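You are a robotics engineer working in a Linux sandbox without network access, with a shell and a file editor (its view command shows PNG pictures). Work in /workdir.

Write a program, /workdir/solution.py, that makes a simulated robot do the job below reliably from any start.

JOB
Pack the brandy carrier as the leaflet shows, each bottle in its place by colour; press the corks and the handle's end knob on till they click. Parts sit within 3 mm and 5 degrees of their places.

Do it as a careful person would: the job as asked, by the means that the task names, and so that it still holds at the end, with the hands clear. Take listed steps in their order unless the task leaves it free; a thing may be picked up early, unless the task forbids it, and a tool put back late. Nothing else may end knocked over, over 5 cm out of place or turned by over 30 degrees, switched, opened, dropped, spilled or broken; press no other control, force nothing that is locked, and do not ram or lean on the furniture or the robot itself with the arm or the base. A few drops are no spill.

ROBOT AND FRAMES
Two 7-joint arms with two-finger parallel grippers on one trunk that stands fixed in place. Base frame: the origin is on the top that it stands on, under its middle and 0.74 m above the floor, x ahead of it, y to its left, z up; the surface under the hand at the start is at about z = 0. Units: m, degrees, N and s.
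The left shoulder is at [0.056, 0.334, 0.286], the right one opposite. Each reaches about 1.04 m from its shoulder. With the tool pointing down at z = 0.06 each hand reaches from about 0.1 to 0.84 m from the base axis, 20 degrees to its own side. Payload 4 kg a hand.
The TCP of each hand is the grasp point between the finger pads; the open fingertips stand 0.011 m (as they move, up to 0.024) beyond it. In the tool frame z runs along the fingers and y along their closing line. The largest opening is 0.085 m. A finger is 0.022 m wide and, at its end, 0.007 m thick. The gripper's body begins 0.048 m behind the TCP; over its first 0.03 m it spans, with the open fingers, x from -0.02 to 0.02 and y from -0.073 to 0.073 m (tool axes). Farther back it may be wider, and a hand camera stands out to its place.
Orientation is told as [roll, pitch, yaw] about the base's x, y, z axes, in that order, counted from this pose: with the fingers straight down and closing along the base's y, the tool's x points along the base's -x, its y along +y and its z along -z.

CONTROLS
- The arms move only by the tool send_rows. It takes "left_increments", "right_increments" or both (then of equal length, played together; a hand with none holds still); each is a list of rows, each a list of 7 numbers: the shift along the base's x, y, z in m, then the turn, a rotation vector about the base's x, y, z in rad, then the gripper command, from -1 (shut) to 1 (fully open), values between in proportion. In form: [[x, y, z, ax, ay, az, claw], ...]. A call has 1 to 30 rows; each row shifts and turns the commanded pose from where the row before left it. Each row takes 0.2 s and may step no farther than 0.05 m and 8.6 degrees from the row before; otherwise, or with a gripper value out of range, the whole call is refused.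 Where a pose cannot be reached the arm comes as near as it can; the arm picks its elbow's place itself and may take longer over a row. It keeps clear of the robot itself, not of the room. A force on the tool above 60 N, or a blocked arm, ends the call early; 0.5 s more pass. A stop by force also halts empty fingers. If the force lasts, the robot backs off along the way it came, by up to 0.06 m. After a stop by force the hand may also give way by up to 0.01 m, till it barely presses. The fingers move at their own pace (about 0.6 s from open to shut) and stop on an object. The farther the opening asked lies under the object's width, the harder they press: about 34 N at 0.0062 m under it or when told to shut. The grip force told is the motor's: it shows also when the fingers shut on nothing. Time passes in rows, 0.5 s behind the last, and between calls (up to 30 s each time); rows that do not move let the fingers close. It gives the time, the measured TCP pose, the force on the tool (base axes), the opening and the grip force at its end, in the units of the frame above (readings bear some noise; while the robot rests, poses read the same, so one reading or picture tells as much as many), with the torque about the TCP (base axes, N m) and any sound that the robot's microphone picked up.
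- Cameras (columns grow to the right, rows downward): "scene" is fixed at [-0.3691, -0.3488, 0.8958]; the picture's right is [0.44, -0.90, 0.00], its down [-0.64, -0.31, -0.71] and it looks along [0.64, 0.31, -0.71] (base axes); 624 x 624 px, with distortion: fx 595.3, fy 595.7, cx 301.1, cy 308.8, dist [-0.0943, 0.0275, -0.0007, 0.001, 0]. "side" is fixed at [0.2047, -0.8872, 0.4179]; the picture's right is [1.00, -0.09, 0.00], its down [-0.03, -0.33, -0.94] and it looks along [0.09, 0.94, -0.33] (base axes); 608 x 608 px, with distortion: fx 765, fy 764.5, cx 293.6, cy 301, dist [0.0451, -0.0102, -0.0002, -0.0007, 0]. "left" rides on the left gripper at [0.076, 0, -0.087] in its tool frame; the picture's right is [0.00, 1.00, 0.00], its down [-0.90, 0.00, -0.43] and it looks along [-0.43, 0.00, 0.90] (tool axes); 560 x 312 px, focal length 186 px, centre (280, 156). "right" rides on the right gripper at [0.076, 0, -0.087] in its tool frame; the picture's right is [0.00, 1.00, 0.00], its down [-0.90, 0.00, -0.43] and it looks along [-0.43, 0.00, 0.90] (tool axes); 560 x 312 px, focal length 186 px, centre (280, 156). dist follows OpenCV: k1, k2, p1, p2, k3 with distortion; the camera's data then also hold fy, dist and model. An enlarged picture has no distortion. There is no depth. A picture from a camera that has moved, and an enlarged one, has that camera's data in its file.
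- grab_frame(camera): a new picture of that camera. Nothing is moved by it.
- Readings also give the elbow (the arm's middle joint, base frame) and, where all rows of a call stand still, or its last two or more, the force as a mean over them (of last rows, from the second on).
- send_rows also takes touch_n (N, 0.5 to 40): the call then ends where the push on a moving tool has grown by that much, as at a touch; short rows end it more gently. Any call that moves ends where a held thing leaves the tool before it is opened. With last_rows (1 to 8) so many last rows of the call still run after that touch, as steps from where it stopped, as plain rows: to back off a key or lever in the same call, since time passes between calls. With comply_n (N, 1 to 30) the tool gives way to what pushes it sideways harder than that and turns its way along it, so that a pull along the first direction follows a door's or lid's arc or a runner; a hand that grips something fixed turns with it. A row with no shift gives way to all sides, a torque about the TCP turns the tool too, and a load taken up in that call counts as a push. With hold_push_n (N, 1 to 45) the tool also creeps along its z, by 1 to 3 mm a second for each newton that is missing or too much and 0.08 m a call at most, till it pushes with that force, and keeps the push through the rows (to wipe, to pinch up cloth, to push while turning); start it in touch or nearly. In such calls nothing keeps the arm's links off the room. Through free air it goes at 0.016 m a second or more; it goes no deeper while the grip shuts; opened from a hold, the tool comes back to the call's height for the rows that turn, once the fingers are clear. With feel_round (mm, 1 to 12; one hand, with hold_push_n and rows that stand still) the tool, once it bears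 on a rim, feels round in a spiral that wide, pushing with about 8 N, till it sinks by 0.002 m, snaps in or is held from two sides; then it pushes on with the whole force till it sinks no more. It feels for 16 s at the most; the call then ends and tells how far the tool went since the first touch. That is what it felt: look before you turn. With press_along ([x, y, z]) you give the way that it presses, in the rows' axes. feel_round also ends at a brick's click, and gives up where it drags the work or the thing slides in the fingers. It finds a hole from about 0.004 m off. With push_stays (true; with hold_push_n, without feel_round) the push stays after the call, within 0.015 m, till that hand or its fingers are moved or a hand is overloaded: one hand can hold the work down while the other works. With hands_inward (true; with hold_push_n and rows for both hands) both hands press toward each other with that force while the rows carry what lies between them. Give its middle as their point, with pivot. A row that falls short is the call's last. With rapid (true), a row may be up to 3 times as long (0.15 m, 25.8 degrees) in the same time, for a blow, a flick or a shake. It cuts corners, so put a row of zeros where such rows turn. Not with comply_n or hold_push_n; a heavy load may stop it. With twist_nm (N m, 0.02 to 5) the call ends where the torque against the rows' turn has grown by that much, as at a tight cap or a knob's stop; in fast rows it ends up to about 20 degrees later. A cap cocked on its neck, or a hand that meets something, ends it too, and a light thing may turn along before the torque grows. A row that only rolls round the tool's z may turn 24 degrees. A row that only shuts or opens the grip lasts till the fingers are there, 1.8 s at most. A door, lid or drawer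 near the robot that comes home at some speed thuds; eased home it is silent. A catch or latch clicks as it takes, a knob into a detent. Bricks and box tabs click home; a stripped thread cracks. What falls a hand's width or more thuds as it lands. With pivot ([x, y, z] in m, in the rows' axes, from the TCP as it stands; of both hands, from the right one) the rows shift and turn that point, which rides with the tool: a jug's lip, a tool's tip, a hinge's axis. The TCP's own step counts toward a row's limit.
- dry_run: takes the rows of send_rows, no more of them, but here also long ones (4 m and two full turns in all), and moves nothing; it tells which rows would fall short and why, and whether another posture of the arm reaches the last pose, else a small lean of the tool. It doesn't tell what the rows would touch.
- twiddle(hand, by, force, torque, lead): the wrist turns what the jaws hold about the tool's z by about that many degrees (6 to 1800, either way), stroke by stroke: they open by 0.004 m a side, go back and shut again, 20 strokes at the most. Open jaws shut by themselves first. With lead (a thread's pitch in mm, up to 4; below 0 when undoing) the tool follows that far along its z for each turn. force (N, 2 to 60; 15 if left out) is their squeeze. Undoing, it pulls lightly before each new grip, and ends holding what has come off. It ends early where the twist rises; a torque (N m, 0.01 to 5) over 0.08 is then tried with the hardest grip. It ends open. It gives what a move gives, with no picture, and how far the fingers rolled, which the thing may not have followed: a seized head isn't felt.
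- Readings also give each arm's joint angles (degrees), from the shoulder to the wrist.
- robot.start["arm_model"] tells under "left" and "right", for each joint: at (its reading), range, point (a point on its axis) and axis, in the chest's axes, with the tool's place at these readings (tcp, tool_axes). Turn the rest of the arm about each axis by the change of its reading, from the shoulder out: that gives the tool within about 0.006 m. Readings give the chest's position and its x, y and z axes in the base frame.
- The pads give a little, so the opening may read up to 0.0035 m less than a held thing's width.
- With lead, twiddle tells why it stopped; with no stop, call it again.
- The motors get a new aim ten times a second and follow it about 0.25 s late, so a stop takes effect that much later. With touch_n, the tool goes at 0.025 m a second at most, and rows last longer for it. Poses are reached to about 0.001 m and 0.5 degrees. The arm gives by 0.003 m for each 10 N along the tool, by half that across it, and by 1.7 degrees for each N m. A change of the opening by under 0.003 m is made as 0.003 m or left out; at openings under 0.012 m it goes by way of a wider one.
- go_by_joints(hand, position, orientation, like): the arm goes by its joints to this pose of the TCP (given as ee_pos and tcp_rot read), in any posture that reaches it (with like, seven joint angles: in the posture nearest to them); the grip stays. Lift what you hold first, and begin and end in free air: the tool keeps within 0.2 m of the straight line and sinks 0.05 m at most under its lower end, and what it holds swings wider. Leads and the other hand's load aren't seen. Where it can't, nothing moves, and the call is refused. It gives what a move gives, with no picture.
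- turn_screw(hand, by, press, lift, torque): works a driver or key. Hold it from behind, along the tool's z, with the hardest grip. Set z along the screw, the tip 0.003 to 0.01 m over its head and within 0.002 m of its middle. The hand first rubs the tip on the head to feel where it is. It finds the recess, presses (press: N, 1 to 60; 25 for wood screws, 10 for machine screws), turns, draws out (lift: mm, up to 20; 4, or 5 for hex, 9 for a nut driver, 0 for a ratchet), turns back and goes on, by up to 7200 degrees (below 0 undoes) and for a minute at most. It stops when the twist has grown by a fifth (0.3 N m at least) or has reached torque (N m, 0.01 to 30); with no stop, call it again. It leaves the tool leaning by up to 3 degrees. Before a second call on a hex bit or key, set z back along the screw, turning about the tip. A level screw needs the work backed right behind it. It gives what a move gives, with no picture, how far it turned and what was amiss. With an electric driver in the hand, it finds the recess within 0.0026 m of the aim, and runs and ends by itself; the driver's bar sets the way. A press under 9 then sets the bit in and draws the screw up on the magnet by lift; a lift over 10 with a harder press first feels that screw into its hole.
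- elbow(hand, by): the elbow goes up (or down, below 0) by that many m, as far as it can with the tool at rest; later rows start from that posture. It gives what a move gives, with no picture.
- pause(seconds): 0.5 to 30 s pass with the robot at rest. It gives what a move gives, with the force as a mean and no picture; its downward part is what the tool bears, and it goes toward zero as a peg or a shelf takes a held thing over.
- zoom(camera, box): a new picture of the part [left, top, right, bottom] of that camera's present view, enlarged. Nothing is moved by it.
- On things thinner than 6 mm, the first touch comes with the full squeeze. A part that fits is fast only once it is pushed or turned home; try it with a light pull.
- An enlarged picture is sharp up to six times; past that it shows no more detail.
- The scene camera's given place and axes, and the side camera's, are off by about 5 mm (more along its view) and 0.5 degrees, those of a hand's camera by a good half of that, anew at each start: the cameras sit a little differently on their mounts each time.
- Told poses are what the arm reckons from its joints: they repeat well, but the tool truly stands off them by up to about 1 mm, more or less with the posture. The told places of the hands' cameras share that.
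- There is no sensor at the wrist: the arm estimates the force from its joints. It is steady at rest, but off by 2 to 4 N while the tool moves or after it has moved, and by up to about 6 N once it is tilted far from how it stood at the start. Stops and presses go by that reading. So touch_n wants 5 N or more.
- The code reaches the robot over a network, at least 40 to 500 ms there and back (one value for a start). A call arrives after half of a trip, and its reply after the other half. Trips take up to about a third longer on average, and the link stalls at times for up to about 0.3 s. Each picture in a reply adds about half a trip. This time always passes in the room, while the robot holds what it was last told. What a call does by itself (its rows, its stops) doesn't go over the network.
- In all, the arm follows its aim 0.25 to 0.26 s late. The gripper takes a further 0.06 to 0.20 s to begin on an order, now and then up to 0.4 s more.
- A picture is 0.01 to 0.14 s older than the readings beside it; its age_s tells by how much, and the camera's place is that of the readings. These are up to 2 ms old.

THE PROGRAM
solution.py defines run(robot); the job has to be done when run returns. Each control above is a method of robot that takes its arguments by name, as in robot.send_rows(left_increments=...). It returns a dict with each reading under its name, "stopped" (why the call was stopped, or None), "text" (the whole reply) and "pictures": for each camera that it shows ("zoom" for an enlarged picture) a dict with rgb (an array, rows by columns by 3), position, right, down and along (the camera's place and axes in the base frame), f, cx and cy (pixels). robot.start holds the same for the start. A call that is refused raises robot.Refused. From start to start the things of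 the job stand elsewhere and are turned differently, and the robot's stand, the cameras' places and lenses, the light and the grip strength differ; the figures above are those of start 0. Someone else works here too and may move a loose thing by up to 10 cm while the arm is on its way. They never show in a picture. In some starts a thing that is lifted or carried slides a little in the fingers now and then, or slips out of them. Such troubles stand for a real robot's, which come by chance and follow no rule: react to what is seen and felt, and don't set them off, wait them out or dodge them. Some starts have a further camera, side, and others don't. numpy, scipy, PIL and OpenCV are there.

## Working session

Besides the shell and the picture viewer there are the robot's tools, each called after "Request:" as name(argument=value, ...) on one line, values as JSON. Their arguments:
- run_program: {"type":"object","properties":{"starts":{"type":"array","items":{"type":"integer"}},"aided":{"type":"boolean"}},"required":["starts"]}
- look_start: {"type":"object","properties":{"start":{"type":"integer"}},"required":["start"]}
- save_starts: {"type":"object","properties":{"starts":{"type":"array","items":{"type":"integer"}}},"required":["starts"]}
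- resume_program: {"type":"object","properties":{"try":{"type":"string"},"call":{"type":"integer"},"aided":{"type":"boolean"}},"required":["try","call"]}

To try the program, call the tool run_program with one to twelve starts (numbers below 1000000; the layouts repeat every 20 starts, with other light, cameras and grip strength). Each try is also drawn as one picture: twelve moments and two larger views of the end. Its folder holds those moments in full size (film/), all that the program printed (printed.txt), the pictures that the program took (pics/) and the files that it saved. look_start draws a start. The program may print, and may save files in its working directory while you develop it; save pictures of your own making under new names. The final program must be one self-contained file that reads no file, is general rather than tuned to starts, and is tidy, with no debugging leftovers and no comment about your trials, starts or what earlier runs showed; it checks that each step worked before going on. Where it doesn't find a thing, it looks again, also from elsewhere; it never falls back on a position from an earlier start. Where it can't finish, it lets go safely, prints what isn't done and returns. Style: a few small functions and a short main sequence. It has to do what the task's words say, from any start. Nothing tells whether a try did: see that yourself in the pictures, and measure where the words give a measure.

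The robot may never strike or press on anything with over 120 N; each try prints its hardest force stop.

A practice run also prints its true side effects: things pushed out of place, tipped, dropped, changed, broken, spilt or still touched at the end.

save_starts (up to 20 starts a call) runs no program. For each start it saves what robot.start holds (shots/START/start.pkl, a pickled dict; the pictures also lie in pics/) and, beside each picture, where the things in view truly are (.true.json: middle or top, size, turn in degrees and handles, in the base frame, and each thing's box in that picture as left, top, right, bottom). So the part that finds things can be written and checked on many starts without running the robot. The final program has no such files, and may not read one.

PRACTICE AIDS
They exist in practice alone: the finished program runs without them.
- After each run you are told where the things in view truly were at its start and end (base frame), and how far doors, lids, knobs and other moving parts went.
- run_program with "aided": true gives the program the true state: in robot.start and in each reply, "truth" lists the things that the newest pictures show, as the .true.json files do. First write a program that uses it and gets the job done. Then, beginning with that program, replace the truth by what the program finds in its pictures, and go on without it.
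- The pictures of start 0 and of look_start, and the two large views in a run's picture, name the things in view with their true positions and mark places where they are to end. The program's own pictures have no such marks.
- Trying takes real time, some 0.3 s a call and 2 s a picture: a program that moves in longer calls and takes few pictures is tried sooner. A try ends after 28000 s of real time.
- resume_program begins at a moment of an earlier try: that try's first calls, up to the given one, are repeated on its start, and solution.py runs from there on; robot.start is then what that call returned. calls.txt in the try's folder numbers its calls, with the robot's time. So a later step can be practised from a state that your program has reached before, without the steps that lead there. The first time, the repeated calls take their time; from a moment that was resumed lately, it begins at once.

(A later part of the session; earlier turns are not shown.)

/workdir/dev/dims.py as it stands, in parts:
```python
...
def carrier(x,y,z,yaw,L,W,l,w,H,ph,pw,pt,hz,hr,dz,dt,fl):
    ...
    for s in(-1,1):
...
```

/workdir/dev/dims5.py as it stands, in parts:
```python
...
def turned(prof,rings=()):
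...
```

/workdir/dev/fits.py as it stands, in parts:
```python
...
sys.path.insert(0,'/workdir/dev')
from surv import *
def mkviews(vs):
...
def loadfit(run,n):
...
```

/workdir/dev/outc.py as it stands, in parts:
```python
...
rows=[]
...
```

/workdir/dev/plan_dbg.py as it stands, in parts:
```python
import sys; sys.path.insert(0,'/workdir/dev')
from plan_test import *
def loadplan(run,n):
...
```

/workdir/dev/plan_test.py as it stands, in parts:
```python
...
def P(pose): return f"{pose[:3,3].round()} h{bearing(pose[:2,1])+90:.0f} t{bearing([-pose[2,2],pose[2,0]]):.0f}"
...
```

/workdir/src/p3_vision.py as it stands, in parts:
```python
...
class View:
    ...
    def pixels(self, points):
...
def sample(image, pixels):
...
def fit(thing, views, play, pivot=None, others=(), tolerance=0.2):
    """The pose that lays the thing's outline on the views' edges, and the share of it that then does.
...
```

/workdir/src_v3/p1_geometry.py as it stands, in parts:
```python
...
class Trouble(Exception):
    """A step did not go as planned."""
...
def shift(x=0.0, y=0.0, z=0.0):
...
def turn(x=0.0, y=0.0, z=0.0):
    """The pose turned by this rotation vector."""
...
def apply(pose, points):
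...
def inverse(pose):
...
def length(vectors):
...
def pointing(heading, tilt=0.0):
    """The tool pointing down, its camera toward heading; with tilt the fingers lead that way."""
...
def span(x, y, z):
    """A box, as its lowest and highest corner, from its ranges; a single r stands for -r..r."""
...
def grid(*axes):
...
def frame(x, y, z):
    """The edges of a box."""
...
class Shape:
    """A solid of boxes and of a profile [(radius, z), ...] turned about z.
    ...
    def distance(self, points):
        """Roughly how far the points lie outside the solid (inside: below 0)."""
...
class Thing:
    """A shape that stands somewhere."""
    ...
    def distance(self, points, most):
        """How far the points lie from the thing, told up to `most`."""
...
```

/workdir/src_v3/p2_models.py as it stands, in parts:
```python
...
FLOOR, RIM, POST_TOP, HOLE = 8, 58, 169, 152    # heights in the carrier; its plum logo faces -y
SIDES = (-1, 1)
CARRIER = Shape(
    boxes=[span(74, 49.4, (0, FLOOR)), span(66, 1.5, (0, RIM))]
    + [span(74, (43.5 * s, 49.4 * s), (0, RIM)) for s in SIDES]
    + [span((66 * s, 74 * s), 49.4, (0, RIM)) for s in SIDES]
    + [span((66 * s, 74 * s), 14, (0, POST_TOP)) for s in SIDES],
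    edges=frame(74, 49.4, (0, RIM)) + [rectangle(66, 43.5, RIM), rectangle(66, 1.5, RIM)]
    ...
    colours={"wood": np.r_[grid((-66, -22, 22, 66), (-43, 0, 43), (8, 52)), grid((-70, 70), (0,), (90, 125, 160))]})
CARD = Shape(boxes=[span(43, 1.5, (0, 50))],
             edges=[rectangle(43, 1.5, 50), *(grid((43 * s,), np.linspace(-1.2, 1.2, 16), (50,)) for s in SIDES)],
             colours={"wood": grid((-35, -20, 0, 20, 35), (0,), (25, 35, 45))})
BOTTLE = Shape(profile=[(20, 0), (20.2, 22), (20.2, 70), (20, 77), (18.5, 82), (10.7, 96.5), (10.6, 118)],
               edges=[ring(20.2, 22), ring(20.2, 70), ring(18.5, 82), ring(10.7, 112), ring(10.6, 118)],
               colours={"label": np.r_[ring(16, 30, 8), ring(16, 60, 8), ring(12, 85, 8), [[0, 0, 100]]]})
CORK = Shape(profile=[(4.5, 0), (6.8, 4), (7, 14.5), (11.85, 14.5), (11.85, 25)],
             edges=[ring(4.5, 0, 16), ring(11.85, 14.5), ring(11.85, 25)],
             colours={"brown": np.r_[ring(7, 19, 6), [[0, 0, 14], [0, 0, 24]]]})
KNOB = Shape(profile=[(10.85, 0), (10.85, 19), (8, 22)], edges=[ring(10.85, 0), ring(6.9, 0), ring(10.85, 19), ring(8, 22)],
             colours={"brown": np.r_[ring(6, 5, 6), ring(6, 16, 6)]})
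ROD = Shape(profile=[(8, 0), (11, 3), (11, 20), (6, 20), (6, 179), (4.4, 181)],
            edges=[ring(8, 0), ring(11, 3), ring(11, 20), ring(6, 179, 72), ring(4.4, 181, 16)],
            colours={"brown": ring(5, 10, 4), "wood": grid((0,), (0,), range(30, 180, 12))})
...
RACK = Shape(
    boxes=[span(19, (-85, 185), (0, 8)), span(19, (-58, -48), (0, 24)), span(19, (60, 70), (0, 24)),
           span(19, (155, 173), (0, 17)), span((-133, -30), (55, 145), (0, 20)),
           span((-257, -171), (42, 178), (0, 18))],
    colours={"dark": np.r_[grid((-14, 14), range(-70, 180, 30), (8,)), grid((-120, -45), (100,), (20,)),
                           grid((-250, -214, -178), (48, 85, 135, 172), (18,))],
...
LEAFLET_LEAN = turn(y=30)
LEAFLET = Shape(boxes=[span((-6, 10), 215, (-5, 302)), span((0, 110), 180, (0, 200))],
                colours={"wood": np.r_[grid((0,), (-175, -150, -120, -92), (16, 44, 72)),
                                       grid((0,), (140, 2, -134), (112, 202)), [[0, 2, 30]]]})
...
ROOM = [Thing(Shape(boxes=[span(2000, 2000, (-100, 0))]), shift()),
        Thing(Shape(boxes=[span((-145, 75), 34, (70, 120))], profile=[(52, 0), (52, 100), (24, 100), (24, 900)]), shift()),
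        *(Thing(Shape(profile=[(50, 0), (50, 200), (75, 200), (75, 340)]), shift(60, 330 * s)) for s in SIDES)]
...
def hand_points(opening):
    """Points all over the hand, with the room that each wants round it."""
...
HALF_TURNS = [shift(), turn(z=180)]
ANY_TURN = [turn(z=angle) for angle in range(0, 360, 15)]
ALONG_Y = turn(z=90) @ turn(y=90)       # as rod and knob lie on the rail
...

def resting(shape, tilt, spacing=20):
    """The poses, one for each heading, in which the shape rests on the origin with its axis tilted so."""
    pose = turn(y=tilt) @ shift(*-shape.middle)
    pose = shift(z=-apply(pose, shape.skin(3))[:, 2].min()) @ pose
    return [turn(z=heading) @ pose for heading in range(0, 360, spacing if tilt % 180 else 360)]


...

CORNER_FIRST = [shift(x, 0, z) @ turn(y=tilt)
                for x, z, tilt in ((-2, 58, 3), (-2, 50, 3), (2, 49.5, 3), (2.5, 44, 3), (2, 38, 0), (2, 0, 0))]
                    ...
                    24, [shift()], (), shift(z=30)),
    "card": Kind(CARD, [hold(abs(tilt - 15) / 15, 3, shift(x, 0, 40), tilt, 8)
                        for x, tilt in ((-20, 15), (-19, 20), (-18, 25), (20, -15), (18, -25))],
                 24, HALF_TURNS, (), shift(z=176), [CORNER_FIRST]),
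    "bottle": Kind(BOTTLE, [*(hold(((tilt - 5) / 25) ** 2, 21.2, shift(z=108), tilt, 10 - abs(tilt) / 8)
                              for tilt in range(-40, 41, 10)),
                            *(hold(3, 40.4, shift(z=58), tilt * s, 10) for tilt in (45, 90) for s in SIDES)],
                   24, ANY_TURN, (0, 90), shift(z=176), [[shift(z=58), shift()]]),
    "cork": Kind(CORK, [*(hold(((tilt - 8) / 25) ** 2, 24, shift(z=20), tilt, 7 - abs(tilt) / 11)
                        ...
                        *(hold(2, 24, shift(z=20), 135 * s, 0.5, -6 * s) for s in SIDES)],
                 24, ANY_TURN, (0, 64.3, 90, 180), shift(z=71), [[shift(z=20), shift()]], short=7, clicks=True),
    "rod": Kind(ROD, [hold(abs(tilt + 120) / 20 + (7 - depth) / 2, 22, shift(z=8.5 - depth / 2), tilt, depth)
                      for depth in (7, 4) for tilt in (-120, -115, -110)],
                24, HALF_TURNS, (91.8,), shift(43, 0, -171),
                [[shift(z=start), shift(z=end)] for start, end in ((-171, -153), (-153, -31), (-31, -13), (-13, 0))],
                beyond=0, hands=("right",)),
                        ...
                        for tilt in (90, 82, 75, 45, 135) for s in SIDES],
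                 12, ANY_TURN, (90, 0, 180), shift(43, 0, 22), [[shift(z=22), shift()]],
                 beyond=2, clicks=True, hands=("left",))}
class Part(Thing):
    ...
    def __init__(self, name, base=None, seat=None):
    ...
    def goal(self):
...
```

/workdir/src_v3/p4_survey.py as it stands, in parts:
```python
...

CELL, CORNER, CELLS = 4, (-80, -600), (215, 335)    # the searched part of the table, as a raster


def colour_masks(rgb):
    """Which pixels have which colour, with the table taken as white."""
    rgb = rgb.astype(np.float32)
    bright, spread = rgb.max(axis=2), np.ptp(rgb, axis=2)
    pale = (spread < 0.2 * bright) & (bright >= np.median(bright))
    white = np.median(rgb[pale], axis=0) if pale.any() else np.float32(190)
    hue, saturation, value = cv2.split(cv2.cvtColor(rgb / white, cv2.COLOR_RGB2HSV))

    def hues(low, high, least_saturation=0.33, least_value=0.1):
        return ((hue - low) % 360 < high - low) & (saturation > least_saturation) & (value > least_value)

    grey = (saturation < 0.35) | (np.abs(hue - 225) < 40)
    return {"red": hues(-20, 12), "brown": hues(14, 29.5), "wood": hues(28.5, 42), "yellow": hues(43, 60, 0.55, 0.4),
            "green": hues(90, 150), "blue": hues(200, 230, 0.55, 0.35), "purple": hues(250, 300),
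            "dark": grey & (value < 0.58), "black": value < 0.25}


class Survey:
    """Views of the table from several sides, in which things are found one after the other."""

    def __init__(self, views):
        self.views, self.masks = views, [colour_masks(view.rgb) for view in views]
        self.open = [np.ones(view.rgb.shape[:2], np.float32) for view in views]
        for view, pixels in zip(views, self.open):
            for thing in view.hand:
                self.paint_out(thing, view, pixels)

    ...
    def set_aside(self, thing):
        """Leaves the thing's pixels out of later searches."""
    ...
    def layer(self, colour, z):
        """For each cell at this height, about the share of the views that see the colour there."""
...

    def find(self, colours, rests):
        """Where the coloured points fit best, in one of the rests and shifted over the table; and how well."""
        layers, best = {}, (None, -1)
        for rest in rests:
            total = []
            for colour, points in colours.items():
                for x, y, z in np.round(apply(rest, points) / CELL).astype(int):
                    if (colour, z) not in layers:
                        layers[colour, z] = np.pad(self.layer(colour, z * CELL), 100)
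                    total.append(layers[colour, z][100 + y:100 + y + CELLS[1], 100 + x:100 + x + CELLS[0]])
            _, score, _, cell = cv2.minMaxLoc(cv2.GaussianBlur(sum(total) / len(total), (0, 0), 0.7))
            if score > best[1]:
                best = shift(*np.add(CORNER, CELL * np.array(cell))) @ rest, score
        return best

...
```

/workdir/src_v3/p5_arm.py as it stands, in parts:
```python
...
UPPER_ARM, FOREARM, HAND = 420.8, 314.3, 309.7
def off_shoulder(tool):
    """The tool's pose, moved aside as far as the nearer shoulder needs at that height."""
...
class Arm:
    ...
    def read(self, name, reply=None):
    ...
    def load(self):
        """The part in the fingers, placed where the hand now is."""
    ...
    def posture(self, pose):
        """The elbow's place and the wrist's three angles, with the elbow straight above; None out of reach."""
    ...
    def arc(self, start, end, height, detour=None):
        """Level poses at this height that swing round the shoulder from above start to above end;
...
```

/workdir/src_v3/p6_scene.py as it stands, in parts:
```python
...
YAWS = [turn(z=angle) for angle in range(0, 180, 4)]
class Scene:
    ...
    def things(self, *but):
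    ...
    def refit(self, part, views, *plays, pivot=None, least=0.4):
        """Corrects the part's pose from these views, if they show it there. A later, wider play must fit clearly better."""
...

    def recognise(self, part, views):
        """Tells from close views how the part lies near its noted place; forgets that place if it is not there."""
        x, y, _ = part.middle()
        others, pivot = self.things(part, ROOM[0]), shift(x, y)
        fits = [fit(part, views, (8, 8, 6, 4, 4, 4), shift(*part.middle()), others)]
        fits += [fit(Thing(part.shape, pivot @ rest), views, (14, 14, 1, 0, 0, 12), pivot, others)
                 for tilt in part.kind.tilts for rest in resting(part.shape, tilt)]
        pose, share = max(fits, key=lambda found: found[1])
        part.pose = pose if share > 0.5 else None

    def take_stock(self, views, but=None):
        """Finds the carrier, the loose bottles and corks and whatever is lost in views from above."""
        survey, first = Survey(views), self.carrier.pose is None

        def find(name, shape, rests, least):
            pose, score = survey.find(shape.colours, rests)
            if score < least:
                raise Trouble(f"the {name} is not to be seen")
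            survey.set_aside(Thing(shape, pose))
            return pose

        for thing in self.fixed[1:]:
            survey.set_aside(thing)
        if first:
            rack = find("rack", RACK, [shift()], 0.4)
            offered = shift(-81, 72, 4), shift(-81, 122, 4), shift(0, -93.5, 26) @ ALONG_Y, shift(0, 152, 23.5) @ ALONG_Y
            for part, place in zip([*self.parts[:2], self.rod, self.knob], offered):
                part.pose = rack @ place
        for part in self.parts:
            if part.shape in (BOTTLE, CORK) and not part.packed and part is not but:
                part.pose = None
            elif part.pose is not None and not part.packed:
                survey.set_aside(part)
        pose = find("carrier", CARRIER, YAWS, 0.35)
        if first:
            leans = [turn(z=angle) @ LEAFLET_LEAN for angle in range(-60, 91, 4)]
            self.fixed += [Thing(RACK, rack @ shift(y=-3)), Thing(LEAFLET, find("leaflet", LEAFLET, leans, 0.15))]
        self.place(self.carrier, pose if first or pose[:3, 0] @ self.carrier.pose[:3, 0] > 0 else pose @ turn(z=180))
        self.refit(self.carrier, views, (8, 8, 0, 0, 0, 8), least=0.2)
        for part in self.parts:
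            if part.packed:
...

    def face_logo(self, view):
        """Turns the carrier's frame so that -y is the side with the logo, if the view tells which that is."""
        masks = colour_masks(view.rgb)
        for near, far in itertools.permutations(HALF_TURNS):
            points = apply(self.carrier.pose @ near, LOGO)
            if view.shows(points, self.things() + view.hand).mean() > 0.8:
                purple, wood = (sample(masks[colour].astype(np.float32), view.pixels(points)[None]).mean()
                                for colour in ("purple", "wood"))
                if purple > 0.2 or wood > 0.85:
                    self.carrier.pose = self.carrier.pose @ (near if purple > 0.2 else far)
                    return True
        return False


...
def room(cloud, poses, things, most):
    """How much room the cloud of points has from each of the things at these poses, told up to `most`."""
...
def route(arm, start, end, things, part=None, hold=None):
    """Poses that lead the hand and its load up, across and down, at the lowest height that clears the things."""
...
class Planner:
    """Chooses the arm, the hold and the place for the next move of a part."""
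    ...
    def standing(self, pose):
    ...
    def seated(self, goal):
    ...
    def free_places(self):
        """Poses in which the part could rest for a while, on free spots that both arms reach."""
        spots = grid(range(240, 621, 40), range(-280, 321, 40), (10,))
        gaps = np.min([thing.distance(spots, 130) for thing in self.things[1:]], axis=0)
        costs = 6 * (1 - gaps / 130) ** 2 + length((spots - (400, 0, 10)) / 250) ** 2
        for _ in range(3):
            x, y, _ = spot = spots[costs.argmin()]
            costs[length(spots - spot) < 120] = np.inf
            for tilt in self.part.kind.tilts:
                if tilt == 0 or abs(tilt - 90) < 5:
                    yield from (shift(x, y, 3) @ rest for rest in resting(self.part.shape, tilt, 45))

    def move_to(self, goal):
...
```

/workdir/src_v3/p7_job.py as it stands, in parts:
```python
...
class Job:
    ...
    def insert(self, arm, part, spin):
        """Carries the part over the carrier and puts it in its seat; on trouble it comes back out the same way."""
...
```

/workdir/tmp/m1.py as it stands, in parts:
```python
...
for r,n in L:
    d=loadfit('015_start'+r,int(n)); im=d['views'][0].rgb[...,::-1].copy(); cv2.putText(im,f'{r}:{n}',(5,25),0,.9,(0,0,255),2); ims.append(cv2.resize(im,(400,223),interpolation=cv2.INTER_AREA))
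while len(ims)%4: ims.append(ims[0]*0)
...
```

View /workdir/tmp/a.png

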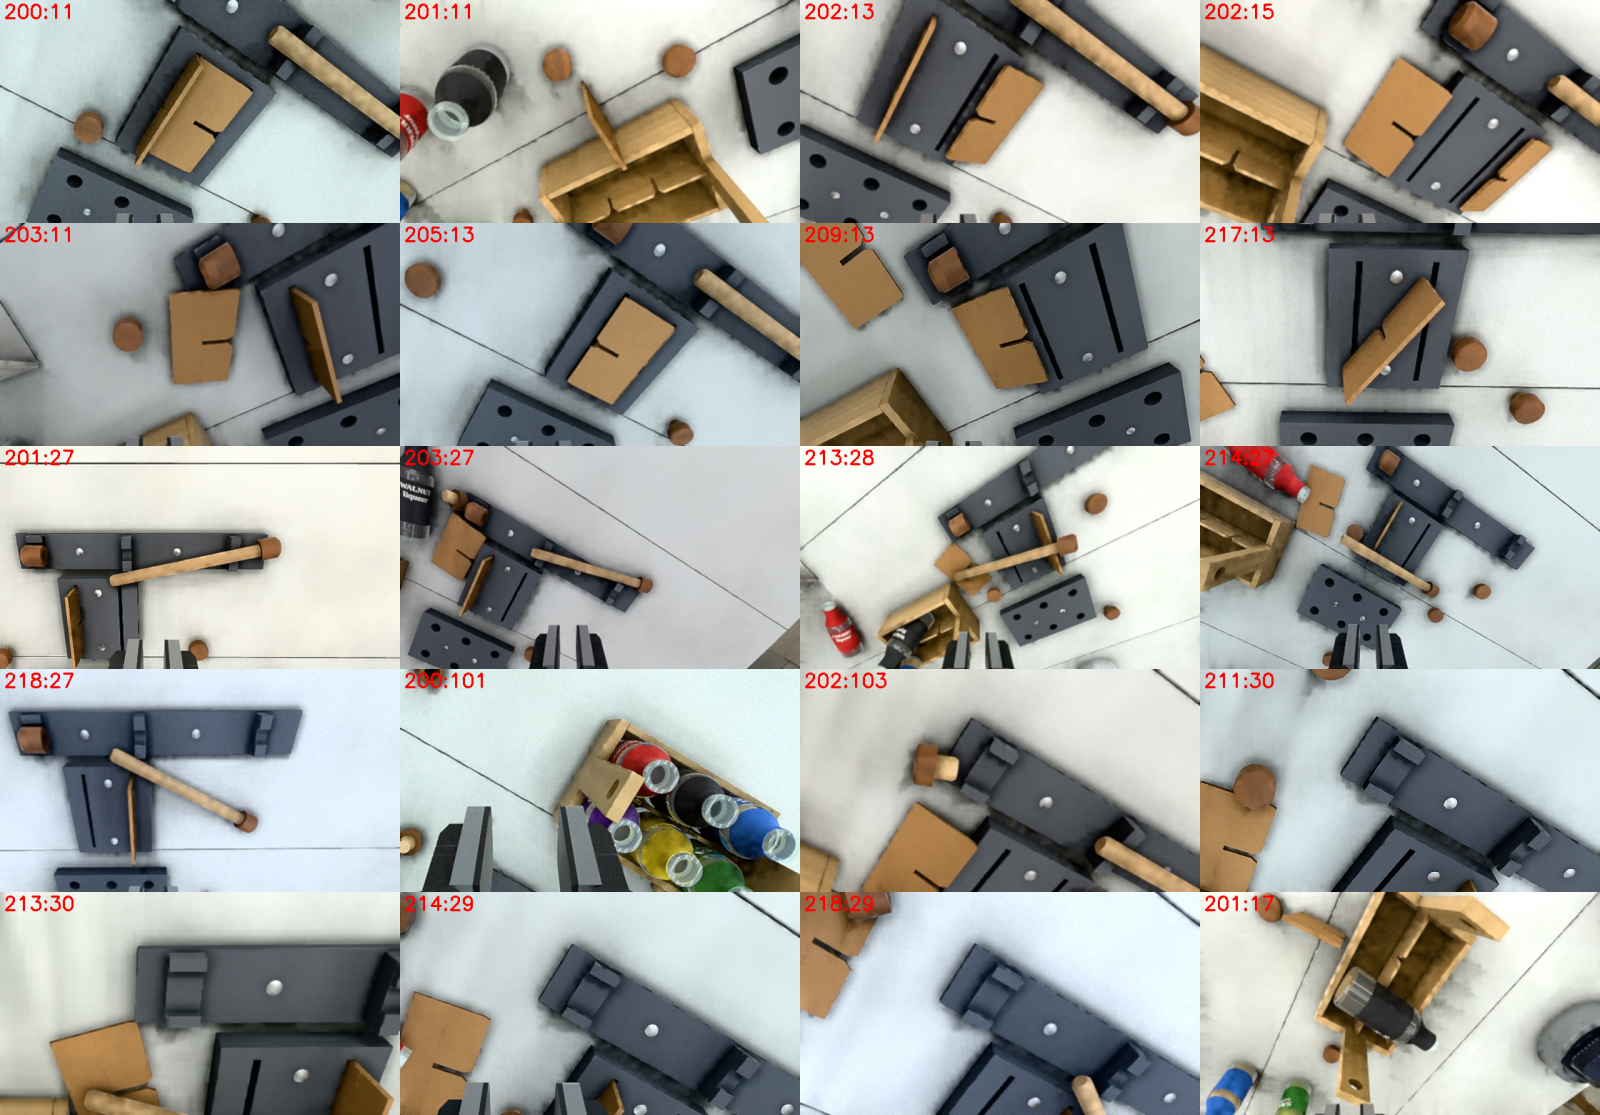

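```bash
cd /workdir; export OMP_NUM_THREADS=1 OPENBLAS_NUM_THREADS=1; ls runs/014_start118/plan2*; python3 dev/plan_dbg.py 014_start118:21 2>&1 | head -40
cat > tmp/c1.py <<'E'
import sys; sys.path.insert(0,'/workdir/dev')
from fits import *
FULL=Shape(boxes=[span(43,1.5,(0,50))],edges=frame(43,1.5,(0,50)))
ims=[]
for run,n,c,yaw in (('209',11,(538,-168),1),('214',11,(409,26),10),('218',13,(476,-79),0)):
    d=loadfit('015_start'+run,n); pose=shift(*c,1.5)@turn(z=yaw)@turn(x=90)@shift(z=-25)
    p,s=fit(Thing(FULL,pose),d['views'],(8,8,2,1,1,5),shift(*c,0)); print(s,p[:3,3])
    v=d['views'][0]; X,Z=np.meshgrid(np.arange(-50,50,.1),np.arange(-5,55,.1)); pts=apply(p,np.dstack([X,X*0+1.5,Z]))
    im=sample(v.rgb,v.pixels(pts))[...,::-1].copy()
    for k in range(0,1000,50): cv2.line(im,(k,0),(k,8),(0,0,255),1)
    for k in range(0,600,50): cv2.line(im,(0,k),(1000,k),(0,0,255),1) if k in(50,300,550) else cv2.line(im,(490,k),(510,k),(0,0,255),1)
    ims.append(im)
cv2.imwrite('/workdir/tmp/a.png',np.hstack(ims[:2]))
E
python3 tmp/c1.py
```

```text
runs/014_start118/plan21.pkl
runs/014_start118/plan23.pkl
runs/014_start118/plan25.pkl
runs/014_start118/plan27.pkl
runs/014_start118/plan29.pkl
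green bottle's cork picks
   l hold0 [  40. -250.   35.] h135 t-45 strain 4.9 gap -1.1 baseR
   l hold1 [  41. -251.   36.] h135 t-40 strain 4.0 gap -2.0 baseR
   l hold2 [  46. -252.   38.] h120 t-30 strain 4.0 gap -11.7 baseR
   l hold3 [  49. -254.   38.] h105 t-20 strain 3.9 gap -22.1 baseR
   l hold4 [  54. -259.   38.] h30 t-10 strain 2.2 gap -42.2 baseR
   l hold5 [  51. -261.   38.] h135 t0 strain 2.8 gap -60.4 baseR
   l hold6 [  54. -260.   38.] h195 t10 strain 1.9 gap -59.2 baseR
   l hold7 [  46. -256.   38.] h-45 t20 strain 2.0 gap -49.5 baseR
   l hold8 [  42. -256.   38.] h-30 t30 strain 2.5 gap -35.1 baseR
   l hold9 [  41. -251.   36.] h-45 t40 strain 5.2 gap -23.4 baseR
   l hold10 [  40. -250.   35.] h-45 t45 strain 6.4 gap -11.9 baseR
   r hold0 [  55. -246.   35.] h75 t-45 strain 0.9 gap 6.7 baseR
   r hold1 [  55. -247.   36.] h75 t-40 strain 2.1 gap 5.8 baseR
 puts
   l hold0 [461. -10. 149.] h90 t-45 strain 1.5 gap 0.3 carrier
   l hold1 [457. -12. 150.] h105 t-40 strain 2.7 gap 6.8 green bottle
   l hold2 [461. -15. 151.] h90 t-30 strain 0.5 gap 6.8 green bottle
   l hold3 [461. -19. 152.] h90 t-20 strain 0.5 gap 6.9 green bottle
   l hold4 [461. -22. 152.] h90 t-10 strain 0.8 gap 6.8 green bottle
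   l hold5 [461. -25. 151.] h-60 t0 strain 0.0 gap 6.5 green bottle
   l hold6 [461. -22. 152.] h270 t10 strain 0.1 gap 6.8 green bottle
   l hold7 [456. -21. 152.] h-45 t20 strain 0.4 gap 6.9 green bottle
   l hold8 [461. -15. 151.] h270 t30 strain 0.6 gap 6.8 green bottle
   l hold9 [457. -12. 150.] h-75 t40 strain 3.5 gap 6.8 green bottle
   l hold10 [461. -10. 149.] h270 t45 strain 2.5 gap 0.3 carrier
   r hold0 [457. -11. 149.] h105 t-45 strain 0.6 gap 6.8 yellow bottle's cork
   r hold1 [454. -14. 150.] h120 t-40 strain 0.2 gap 6.8 green bottle
   r hold2 [461. -15. 151.] h90 t-30 strain 0.5 gap 6.8 green bottle
   r hold3 [461. -19. 152.] h90 t-20 strain 0.1 gap 6.9 green bottle
   r hold4 [461. -22. 152.] h90 t-10 strain 0.0 gap 6.8 green bottle
   r hold5 [461. -25. 151.] h120 t0 strain 0.2 gap 6.5 green bottle
   r hold6 [461. -22. 152.] h270 t10 strain 1.2 gap 6.8 green bottle
   r hold7 [456. -21. 152.] h-45 t20 strain 0.5 gap 6.9 green bottle
   r hold8 [461. -15. 151.] h270 t30 strain 1.8 gap 6.8 green bottle
   r hold9 [454. -14. 150.] h-60 t40 strain 1.2 gap 6.8 green bottle
   r hold10 [457. -11. 149.] h-75 t45 strain 1.8 gap 6.8 yellow bottle's cork
  FAIL there is no room to move the green bottle's cork
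0.8743362831858407 [ 537.44 -143.53    2.17]
0.8583333333333333 [405.38  50.9    0.36]
0.425 [475.64 -58.7    1.37]
```

View /workdir/tmp/a.png

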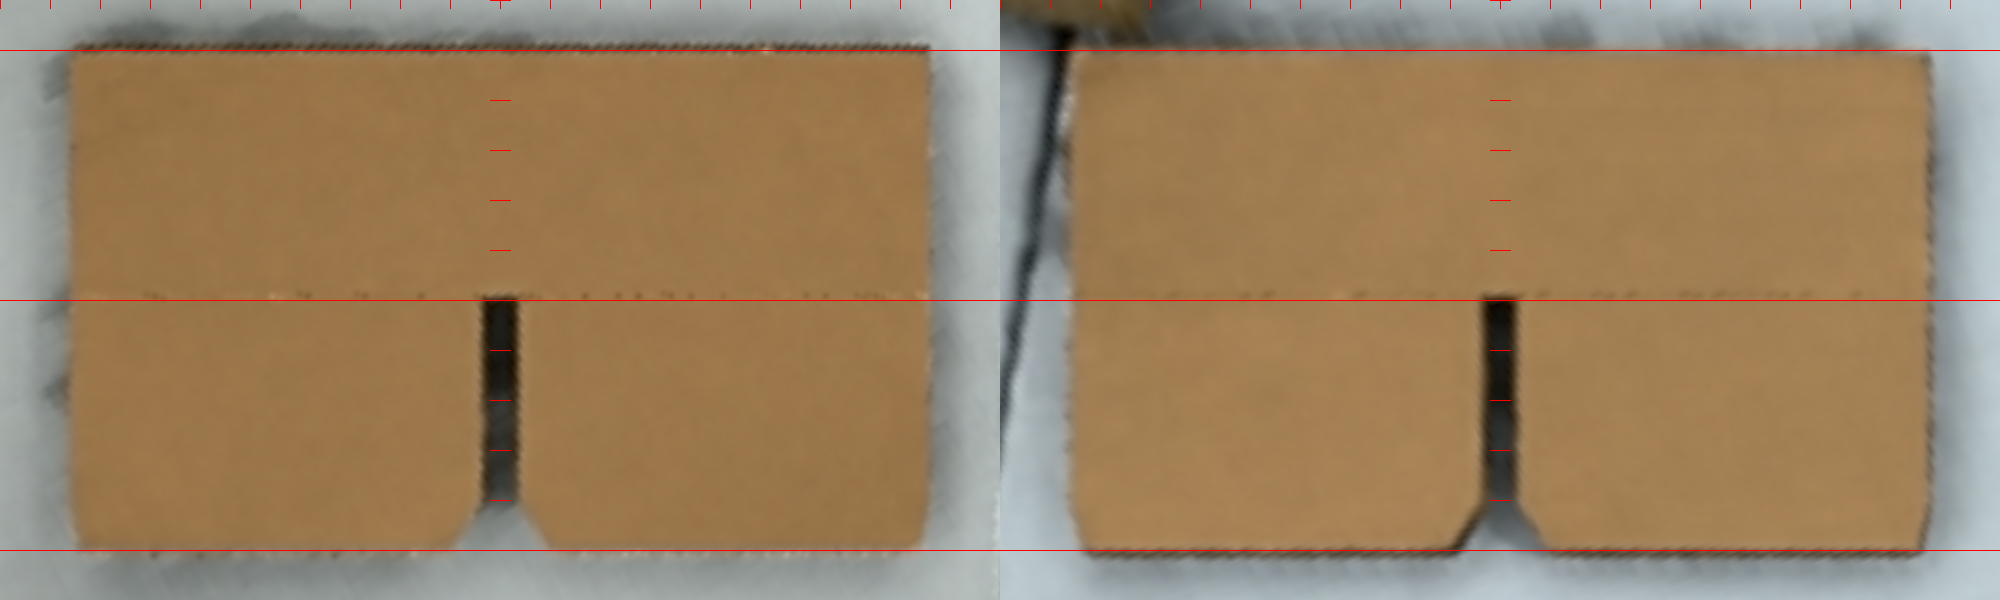

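```bash
cd /workdir; export OMP_NUM_THREADS=1 OPENBLAS_NUM_THREADS=1; cat > tmp/r1.py <<'E'
import sys; sys.path.insert(0,'/workdir/dev')
from plan_dbg import *
j,part=loadplan('014_start118',21); pl=Planner(j.scene,j.arms,part); picks,puts=pl.standing(part.pose),pl.seated(part.goal())
for key in picks:
    arm,hold=key[0],part.kind.holds[key[1]]; (c,turned,starts),(m,spin,ends)=picks[key],puts[key]
    pick,put=starts[-1]@turned@hold.pose,ends[0]@spin@hold.pose
    print(P(pick),P(put),route(arm,arm.rest,pick,pl.things) is not None, route(arm,pick,put,pl.things,part,hold) is not None)
    for a,b in((arm.rest,pick),(pick,put)):
      for h in(210,250,300):
        ps=arm.arc(a,b,h); print(h,''.join('.' if arm.posture(p) else 'X' for p in ps),room(hand_points(24),ps,pl.things,15).min())
print(arm.opening)
E
python3 tmp/r1.py; cat dev/layout.py | head -40
```

```text
import sys; sys.P=['p1','p2','p3','p4','p5','p6','p7']
sys.path.insert(0,'/workdir/dev')
from surv import *
NAMES=dict(cherry='red',walnut='black',fig='blue',plum='purple',quince='yellow',sage='green')
class R: start={f"{s}_{k}":v for s in ('left','right') for k,v in dict(grip_width=.085,ee_pos=[0,0,0],tcp_rot=[0,0,0]).items()}
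def job_from_truth(s,leaflet=None):
    j=Job(R); sc=j.scene; T=truth(s)
    for a in j.arms: a.pose=a.rest
    xy=lambda t: shift(1000*t['centre'][0],1000*t['centre'][1])
    rack=xy([t for t in T if 'rod' in t['name']][0]); sc.fixed.append(Thing(RACK,rack))
    for part,place in zip(sc.parts[:2]+sc.parts[-2:],(shift(-81,75,4),shift(-81,125,4),shift(0,-90.5,26)@ALONG_Y,shift(0,155,23.5)@ALONG_Y)): part.pose=rack@place
    t=[t for t in T if 'carrier' in t['name']][0]; sc.carrier.pose=xy(t)@turn(z=t['yaw'])
    for t in T:
        n=t['name'].split()[0]
        if n in NAMES: [p for p in sc.parts if p.name==NAMES[n]+' bottle'][0].pose=xy(t)
    corks=[t for t in T if t['name']=='cork']
    for p,t in zip(sc.parts[8:14],corks): p.pose=xy(t)
    if leaflet is not None: sc.fixed.append(Thing(LEAFLET,leaflet))
    return j
def draw(j,extra=()):
    im=np.full((400,600,3),255,np.uint8)
    px=lambda p: np.c_[350-p[:,1]/2,350-p[:,0]/2].astype(np.int32)
    for th in j.scene.things(ROOM[0]):
        for x,y in px(apply(th.pose,th.shape.skin(5))):
            if 0<=x<600 and 0<=y<400: im[y,x]=(0,0,200) if th.shape is CORK else (0,130,0) if th.shape is BOTTLE else (90,90,90)
    for pose in extra: cv2.polylines(im,[px(apply(pose,rectangle(74,49.4,0)))],True,(255,0,0))
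    return im
if __name__=='__main__':
    ims=[]
    for s in map(int,sys.argv[1:]):
        j=job_from_truth(s); im=draw(j,[Planner(j.scene,j.arms,j.scene.carrier).working_spot()])[30:,50:560].copy(); cv2.putText(im,str(s),(5,20),0,.7,(0,0,0),2); ims.append(im)
    while len(ims)%4: ims.append(ims[0]*0)
    cv2.imwrite('/workdir/tmp/m.png',np.vstack([np.hstack(ims[i:i+4]) for i in range(0,len(ims),4)]))Traceback (most recent call last):
  File "/workdir/tmp/r1.py", line 11, in <module>
    print(arm.opening)
          ^^^
NameError: name 'arm' is not defined. Did you mean: 'Arm'?
```

```bash
cd /workdir; export OMP_NUM_THREADS=1 OPENBLAS_NUM_THREADS=1; cat > tmp/r1.py <<'E'
import sys; sys.path.insert(0,'/workdir/dev')
from plan_dbg import *
j,part=loadplan('014_start118',21); arm=j.arms[1]; print(part.pose)
for t in (-45,-40,-30):
  for h in (0,45,110,180):
    p=off_shoulder(shift(*part.pose[:3,3])@shift(z=20+h)@pointing(90,t)@shift(z=-20))
    w=apply(p,[0,0,-HAND]); print(t,h,P(p),length(w-arm.shoulder).round(),arm.posture(p) and arm.posture(p)[1], room(hand_points(48),[p],ROOM,30))
E
python3 tmp/r1.py; python3 - <<'E'
import pickle
s=pickle.load(open('/workdir/shots/0/start.pkl','rb'))
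for j in s['arm_model']['right']['joints'] if isinstance(s['arm_model']['right'],dict) and 'joints' in s['arm_model']['right'] else [s['arm_model']['right']]: print(j)
E
```

```text
[[   1.    0.    0.   52.]
 [   0.    1.    0. -268.]
 [   0.    0.    1.    0.]
 [   0.    0.    0.    1.]]
-45 0 [  52. -254.   34.] h90 t-45 297.0 [ 1.65 41.71  0.13] [ 10.87 -23.64   5.23  30.  ]
-45 45 [  52. -254.   79.] h90 t-45 295.0 [ 1.43 50.14 -0.18] [ 30.   -23.64   5.23  30.  ]
-45 110 [  52. -250.  144.] h90 t-45 309.0 [ 1.26 64.53 -0.6 ] [ 30.   -25.87   8.98  30.  ]
-45 180 [  46. -198.  214.] h90 t-45 381.0 [ 1.61 83.93 -1.43] [ 30.   -28.51  30.    30.  ]
-40 0 [  52. -255.   35.] h90 t-40 274.0 [ 1.82 36.2   0.19] [ 11.46 -11.9    4.73  30.  ]
-40 45 [  52. -255.   80.] h90 t-40 276.0 [ 1.5  45.84 -0.24] [ 30.   -11.9    4.73  30.  ]
-40 110 [  51. -249.  145.] h90 t-40 296.0 [ 1.29 61.95 -0.75] [ 30.   -15.65  10.49  30.  ]
-40 180 [  46. -197.  215.] h90 t-40 372.0 [ 1.59 81.47 -1.64] [ 30.   -28.82  30.    30.  ]
-30 0 [  52. -258.   37.] h90 t-30 228.0 None [12.84 27.08  3.94 30.  ]
-30 45 [  52. -258.   82.] h90 t-30 236.0 None [30.   27.08 -2.36 30.  ]
-30 110 [  51. -248.  147.] h90 t-30 271.0 [ 1.32 56.88 -1.19] [30.   17.29 -4.13 30.  ]
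-30 180 [  45. -195.  217.] h90 t-30 352.0 [ 1.52 76.4  -2.2 ] [ 30.   -23.81  30.    30.  ]
{'at': [39.11, 12.52, -1.03, 80.21, 0.22, 87.27, 139.85], 'range': [[-175.0, 175.0], [-126.0, 126.0], [-175.0, 175.0], [2.0, 145.0], [-175.0, 175.0], [-117.0, 117.0], [-175.0, 175.0]], 'point': [[0.06, -0.33, -0.1283], [0.0634, -0.3342, 0.0], [0.1028, -0.3103, 0.2054], [0.1341, -0.2767, 0.4108], [0.2892, -0.1376, 0.4009], [0.37, -0.0693, 0.3959], [0.3699, -0.0691, 0.2284]], 'axis': [[0.0, 0.0, 1.0], [-0.6308, 0.7759, 0.0], [-0.1682, -0.1368, -0.9762], [-0.6444, 0.7647, 0.0039], [-0.7637, -0.6438, 0.0476], [-0.6445, 0.7646, 0.0001], [0.0, -0.0001, 1.0]], 'slides': [False, False, False, False, False, False, False], 'tcp': [0.3699, -0.0691, 0.0864], 'tool_axes': [[-1.0, 0.0004, 0.0], [0.0004, 1.0, 0.0001], [0.0, 0.0001, -1.0]]}
```

```bash
cd /workdir; export OMP_NUM_THREADS=1 OPENBLAS_NUM_THREADS=1; cat > tmp/c2.py <<'E'
import sys,glob; sys.path.insert(0,'/workdir/dev')
from fits import *
half=[(0,25),(1.8,25),(1.8,5),(5,0),(41.8,0),(43,4),(43,50),(0,50)]
FULL=Shape(boxes=CARD.boxes,edges=[np.array([(s*x,1.5*t,z) for x,z in half]) for s in SIDES for t in SIDES]+[grid((43*s,),np.linspace(-1.2,1.2,16),(50,)) for s in SIDES])
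SH=dict(carrier=CARRIER,card=CARD,bottle=BOTTLE,cork=CORK,rod=ROD,knob=KNOB)
rows=[]
for f in sorted(glob.glob('/workdir/runs/014_start1*/fit0[0-3]*.pkl')):
    d=pickle.load(open(f,'rb'))
    if not d['name'].endswith('card') or not d['play']: continue
    vs=mkviews(d['views']); oth=[Thing(SH[n.split()[-1]],p) for n,p in d['others']]
    if d['play'][0][0]==9: oth.append(Thing(Shape(boxes=[span(52,45,(-4,16))]),d['start']))
    out=[]
    for shape in (CARD,FULL):
        fits=[fit(Thing(shape,d['start']),vs,pl,d['pivot'],oth) for pl in d['play']]
        k=int(np.argmax([s-.1*i for i,(_,s) in enumerate(fits)])); out.append((*fits[k],k))
    dd=inverse(out[0][0])@out[1][0]
    rows.append((d['play'][0][0],out[0][1],out[1][1],out[0][2],out[1][2],*np.abs(apply(dd,[43,0,0])-[43,0,0]),np.abs(apply(dd,[0,0,50])-[0,0,50]).max()))
R=np.array(rows)
for k in np.unique(R[:,0]):
    r=R[R[:,0]==k]; print(k,len(r),'\n min',r.min(0)[1:],'\n med',np.median(r,0)[1:],'\n max',r.max(0)[1:], r[:,3:5].sum(0))
E
time python3 tmp/c2.py
```

```text
0.5 46 
 min [0.5  0.61 0.   0.   0.   0.   0.   0.01] 
 med [0.77 0.85 0.   0.   0.02 0.1  0.02 0.05] 
 max [0.93 0.94 0.   0.   0.53 0.8  0.18 0.49] [0. 0.]
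2.0 23 
 min [0.75 0.81 0.   0.   0.02 0.   0.01 0.01] 
 med [0.97 0.96 0.   0.   0.12 0.57 0.11 0.11] 
 max [1.   1.   0.   0.   1.1  1.17 0.85 1.29] [0. 0.]
9.0 25 
 min [0.83 0.72 0.   0.   0.   0.   0.   0.01] 
 med [0.99 0.98 0.   0.   0.03 0.04 0.04 0.06] 
 max [1.   1.   0.   0.   0.18 0.33 0.24 0.24] [0. 0.]
real	0m54.317s
user	0m52.621s
sys	0m3.529s
```

```bash
cd /workdir; python3 - <<'E'
def sub(p,*pairs):
    s=open(p).read()
    for old,new in pairs:
        if isinstance(old,tuple):
            a=s.index(old[0]); b=s.index(old[1],a); s=s[:a]+new+s[b:]
        else:
            assert s.count(old)==1,(p,old,s.count(old)); s=s.replace(old,new)
    open(p,'w').write(s)
open('dev/sub.py','w').write('''def sub(p,*pairs):
    s=open(p).read()
    for old,new in pairs:
        if isinstance(old,tuple):
            a=s.index(old[0]); b=s.index(old[1],a); s=s[:a]+new+s[b:]
        else:
            assert s.count(old)==1,(p,old,s.count(old)); s=s.replace(old,new)
    open(p,'w').write(s)
''')
sub('src/p2_models.py',
(('CARD = Shape(','BOTTLE = Shape('),'''HALF_CARD = np.array([(0, 1.5, 25), (1.8, 1.5, 25), (1.8, 1.5, 5), (5, 1.5, 0), (42, 1.5, 0), (43, 1.5, 50), (0, 1.5, 50)])
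CARD = Shape(boxes=[span(43, 1.5, (0, 50))],
             edges=[*(HALF_CARD * (s, t, 1) for s in SIDES for t in SIDES),
                    *(grid((43 * s,), np.linspace(-1.2, 1.2, 16), (50,)) for s in SIDES)],
             colours={"card": grid((-39, -24, -8, 8, 24, 39), (0,), (4, 25, 46))})
'''),
('(42, 1.5, 0), (43, 1.5, 50), (0, 1.5, 50)])','(42, 1.5, 0), (43, 1.5, 4),\n                      (43, 1.5, 50), (0, 1.5, 50)])'),
(('def resting(','CORNER_FIRST = '),'''def tilted(*tilts):
    return [turn(y=tilt) for tilt in tilts]


def resting(shape, rest, spacing=20):
    """The poses, one for each heading, in which the shape stands over the origin when it is turned by `rest`."""
    pose = rest @ shift(*-shape.middle)
    pose = shift(z=-apply(pose, shape.skin(6))[:, 2].min()) @ pose
    alike = shape.cones and abs(rest[2, 2]) > 0.999
    return [turn(z=heading) @ pose for heading in np.arange(0, 360, 360 if alike else spacing)]


def lying_anyhow(shape):
    """Poses over the origin that sample all the ways in which the shape may lean."""
    spacing = min(1300 // length(np.ptp(shape.bounds, axis=0)), 22.5)
    return [pose for tilt in np.arange(0, 181, spacing) for spin in np.arange(0, 1 if shape.cones else 180, spacing)
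            for pose in resting(shape, turn(y=tilt) @ turn(z=spin), spacing / max(np.sin(np.radians(tilt)), 0.1))]


# holds:  how the fingers may take it, and slack: how much wider they like to come for it;
# spins:  turns that leave it the same, and rests: those in which it rests on the table;
# above:  its pose, counted from its seat, from where it comes down;
# legs:   the runs of such poses that lead it home, each of them aimed anew;
# beyond: how far past its seat it is pushed to feel it, and short: how far before its seat it may stop;
# clicks: whether it is then pressed on; hands: those that may put it in.
Kind = namedtuple("Kind", "shape holds slack spins rests above legs beyond short clicks hands",
                  defaults=((), 6, 4, False, ("left", "right")))

'''),
(('    "card": Kind(','    "bottle": Kind('),'''    "card": Kind(CARD, [*(hold(abs(tilt - 15) / 15, 3, shift(x, 0, 40), tilt, 8)
                          for x, tilt in ((-20, 15), (-19, 20), (-18, 25), (20, -15), (18, -25))),
                        *(hold(4, 3, shift(-25 * s, 0, z), tilt * s, 4) for z, tilt in ((45, 45), (5, 135)) for s in SIDES),
                        *(hold(4, 50, shift(-22 * s, 0, 25) @ turn(x=90), tilt * s, depth)
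                          for tilt, depth in ((0, 0.7), (45, -7)) for s in SIDES)],
                 24, HALF_TURNS, [turn(x=90), *tilted(0, 90)], shift(z=176), [CORNER_FIRST]),
'''),
('24, ANY_TURN, (0, 90), shift','24, ANY_TURN, tilted(0, 90), shift'),
('ANY_TURN, (0, 64.3, 90, 180), shift','ANY_TURN, tilted(0, 64.3, 90, 180), shift'),
(('    "rod": Kind(','                [[shift(z=start)'),'''    "rod": Kind(ROD, [*(hold(abs(tilt + 120) / 20 + (7 - depth) / 2, 22, shift(z=8.5 - depth / 2), tilt, depth)
                        for depth in (7, 4) for tilt in (-120, -115, -110)),
                      *(hold(4, 12, shift(z=z), 90 * s, 4) for z in (50, 85, 120) for s in SIDES)],
                24, HALF_TURNS, tilted(91.8), shift(43, 0, -171),
'''),
('12, ANY_TURN, (90, 0, 180), shift','12, ANY_TURN, tilted(90, 0, 180), shift'),
)
sub('src/p4_survey.py',
('"wood": hues(28.5, 42), "yellow": hues(43, 60, 0.55, 0.4),\n            "green"','"card": hues(24, 38), "wood": hues(28.5, 42),\n            "yellow": hues(43, 60, 0.55, 0.4), "green"'),
('"green": hues(90, 150), "blue": hues(200, 230, 0.55, 0.35), "purple": hues(250, 300),\n            "dark"','"green": hues(90, 150), "blue": hues(200, 230, 0.55, 0.35),\n            "purple": hues(250, 300), "dark"'),
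('# the searched part of the table, as a raster\n','# the searched part of the table, as a raster\nLEVELS = 0, 8, 19, RIM                              # heights of all that a part may fall on\n'),
('''    def __init__(self, views):
        self.views, self.masks = views, [colour_masks(view.rgb) for view in views]
        self.open = [np.ones(view.rgb.shape[:2], np.float32) for view in views]
        for view, pixels in zip(views, self.open):
            for thing in view.hand:
''','''    def __init__(self, views, known):
        self.views, self.masks = views, [colour_masks(view.rgb) for view in views]
        self.open = [np.ones(view.rgb.shape[:2], np.float32) for view in views]
        for view, pixels in zip(views, self.open):
            for thing in view.hand + known:
'''),
)
s=open('src/p4_survey.py').read(); s=s[:s.index('    def find(self')]+'''    def rank(self, colours, poses):
        """Each of the poses shifted over the table to where the coloured points fit best, and how well; the best first."""
        layers, finds = {}, []
        for pose in poses:
            total = []
            for colour, points in colours.items():
                for x, y, z in np.round(apply(pose, points) / CELL).astype(int):
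                    if (colour, z) not in layers:
                        layers[colour, z] = np.pad(self.layer(colour, z * CELL), 100)
                    total.append(layers[colour, z][100 + y:100 + y + CELLS[1], 100 + x:100 + x + CELLS[0]])
            _, score, _, cell = cv2.minMaxLoc(cv2.GaussianBlur(sum(total) / len(total), (0, 0), 0.7))
            finds.append((shift(*np.add(CORNER, CELL * np.array(cell))) @ pose, score))
        return sorted(finds, key=lambda found: -found[1])

    def find(self, name, shape, poses, least):
        pose, score = self.rank(shape.colours, poses)[0]
        if score < least:
            raise Trouble(f"the {name} is not to be seen")
        self.set_aside(Thing(shape, pose))
        return pose

    def find_loose(self, part):
        """The pose of a loose part, its usual way up on the table unless another fits clearly better; or None."""
        rests = [resting(part.shape, rest) for rest in part.kind.rests]
        usual = self.rank(part.colours, rests[0])[0]
        other = self.rank(part.colours, [shift(z=level) @ pose for poses in rests for pose in poses for level in LEVELS])[0]
        pose, score = other if other[1] > 1.5 * usual[1] else usual
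        if score < 0.2:
            return None
        self.set_aside(Thing(part.shape, pose))
        return pose
'''; open('src/p4_survey.py','w').write(s)
sub('src/p6_scene.py',
(('    def recognise(','    def face_logo('),'''    def recognise(self, part, views):
        """Tells from close views how the part lies near its noted place; forgets that place if it is not there."""
        others, skin = self.things(part), part.shape.skin(6)
        survey = Survey(views, [thing for thing in others if isinstance(thing, Part) and thing is not self.carrier])

        def sunk(pose):
            return -min(thing.distance(apply(pose, skin), 0).min() for thing in others)

        def best(guesses, play):
            fits = [fit(Thing(part.shape, pose), views, play, shift(*apply(pose, part.shape.middle)), others[1:])
                    for pose in guesses]
            return max(((pose, share * (sunk(pose) < deepest)) for pose, share in fits), key=lambda found: found[1])

        def likely(poses, count):
            return [pose for pose, _ in survey.rank(part.colours, poses)[:count]]

        deepest = max(sunk(part.pose) + 2, 7)
        rests = [pose for rest in part.kind.rests for pose in resting(part.shape, rest)]
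        leans = [shift(z=level) @ pose for pose in lying_anyhow(part.shape) for level in LEVELS]
        finds = [best(likely(rests, 40), (10, 10, 1, 0, 0, 12)), best([part.pose], (8, 8, 6, 4, 4, 4)),
                 best(likely(leans, 60), (8, 8, 8, 12, 12, 12))]
        pose, share = finds[np.argmax([share - 0.05 * index for index, (_, share) in enumerate(finds)])]
        part.pose = pose if share > 0.5 else None

    def find_fixtures(self, views):
        """Finds the rack with the parts that it offers, the carrier and the leaflet in views from above."""
        survey = Survey(views, ROOM[1:])
        rack = survey.find("rack", RACK, [shift()], 0.4)
        offered = shift(-81, 72, 4), shift(-81, 122, 4), shift(0, -93.5, 26) @ ALONG_Y, shift(0, 152, 23.5) @ ALONG_Y
        for part, place in zip([*self.parts[:2], self.rod, self.knob], offered):
            part.pose = rack @ place
            survey.set_aside(part)
        self.carrier.pose = survey.find("carrier", CARRIER, YAWS, 0.35)
        leaflet = survey.find("leaflet", LEAFLET, [turn(z=angle) @ LEAFLET_LEAN for angle in range(-60, 91, 4)], 0.15)
        self.fixed = [*ROOM, Thing(RACK, rack @ shift(y=-3)), Thing(LEAFLET, leaflet)]

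    def take_stock(self, views, but=None):
        """Finds the carrier, the loose bottles and corks and whatever is lost in views from above."""
        if self.fixed == ROOM:
            self.find_fixtures(views)
        for part in self.parts:
            if part.shape in (BOTTLE, CORK) and not part.packed and part is not but:
                part.pose = None
        *_, rack, _ = self.fixed
        packed = [part for part in self.parts if part.packed]
        pose = Survey(views, self.things(ROOM[0], self.carrier, *packed)).find("carrier", CARRIER, YAWS, 0.35)
        self.place(self.carrier, pose if pose[:3, 0] @ self.carrier.pose[:3, 0] > 0 else pose @ turn(z=180))
        self.refit(self.carrier, views, (8, 8, 0, 0, 0, 8), least=0.2)
        survey = Survey(views, self.things(ROOM[0], rack, self.carrier))
        for part in self.parts[2:] + self.parts[:2]:
            if part.shape is not BOTTLE:
                survey.set_aside(self.carrier)
            if part.pose is None:
                part.pose = survey.find_loose(part)

'''),
('''            for tilt in self.part.kind.tilts:
                if tilt == 0 or abs(tilt - 90) < 5:
                    yield from (shift(x, y, 3) @ rest for rest in resting(self.part.shape, tilt, 45))
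''','''            for rest in self.part.kind.rests:
                if rest[2, 2] == 1 or abs(rest[2, 2]) < 0.1:
                    yield from (shift(x, y, 3) @ pose for pose in resting(self.part.shape, rest, 45))
'''))
E
cat dev/stock_test.py dev/dbg.py
```

```text
import sys; sys.path.insert(0,'/workdir/dev')
from fits import *
NAMES=dict(cherry='red',walnut='black',fig='blue',plum='purple',quince='yellow',sage='green')
for run in sys.argv[1:]:
    s=int(run.split('start')[1]); f=sorted(glob.glob(f'/workdir/runs/{run}/survey*.pkl'))[0]
    d=pickle.load(open(f,'rb')); vs=mkviews(d['views']); sc=Scene(); t=time.time(); sc.take_stock(vs); T=truth(s)
    out=[]
    for p in [sc.carrier]+sc.parts:
        if p.pose is None: out.append(f'{p.name}:None'); continue
        m=p.middle(); e=min(length(m[:2]-1000*np.array(t_['centre'][:2])) for t_ in T); tilt=np.degrees(np.arccos(p.pose[2,2]))
        out.append(f'{e:.0f}'+(f'(t{tilt:.0f})' if tilt>1 else ''))
    print(run,' '.join(out),f'{time.time()-t:.0f}s', 'cork tilts', [t_.get('tilt') for t_ in T if t_['name']=='cork' and t_.get('tilt')])
import sys,pickle,json,glob,time
def load(parts):
    g={}
    for p in parts: exec(compile(open(glob.glob(f'/workdir/src/{p}_*.py')[0]).read(),p,'exec'),g)
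    return g
```

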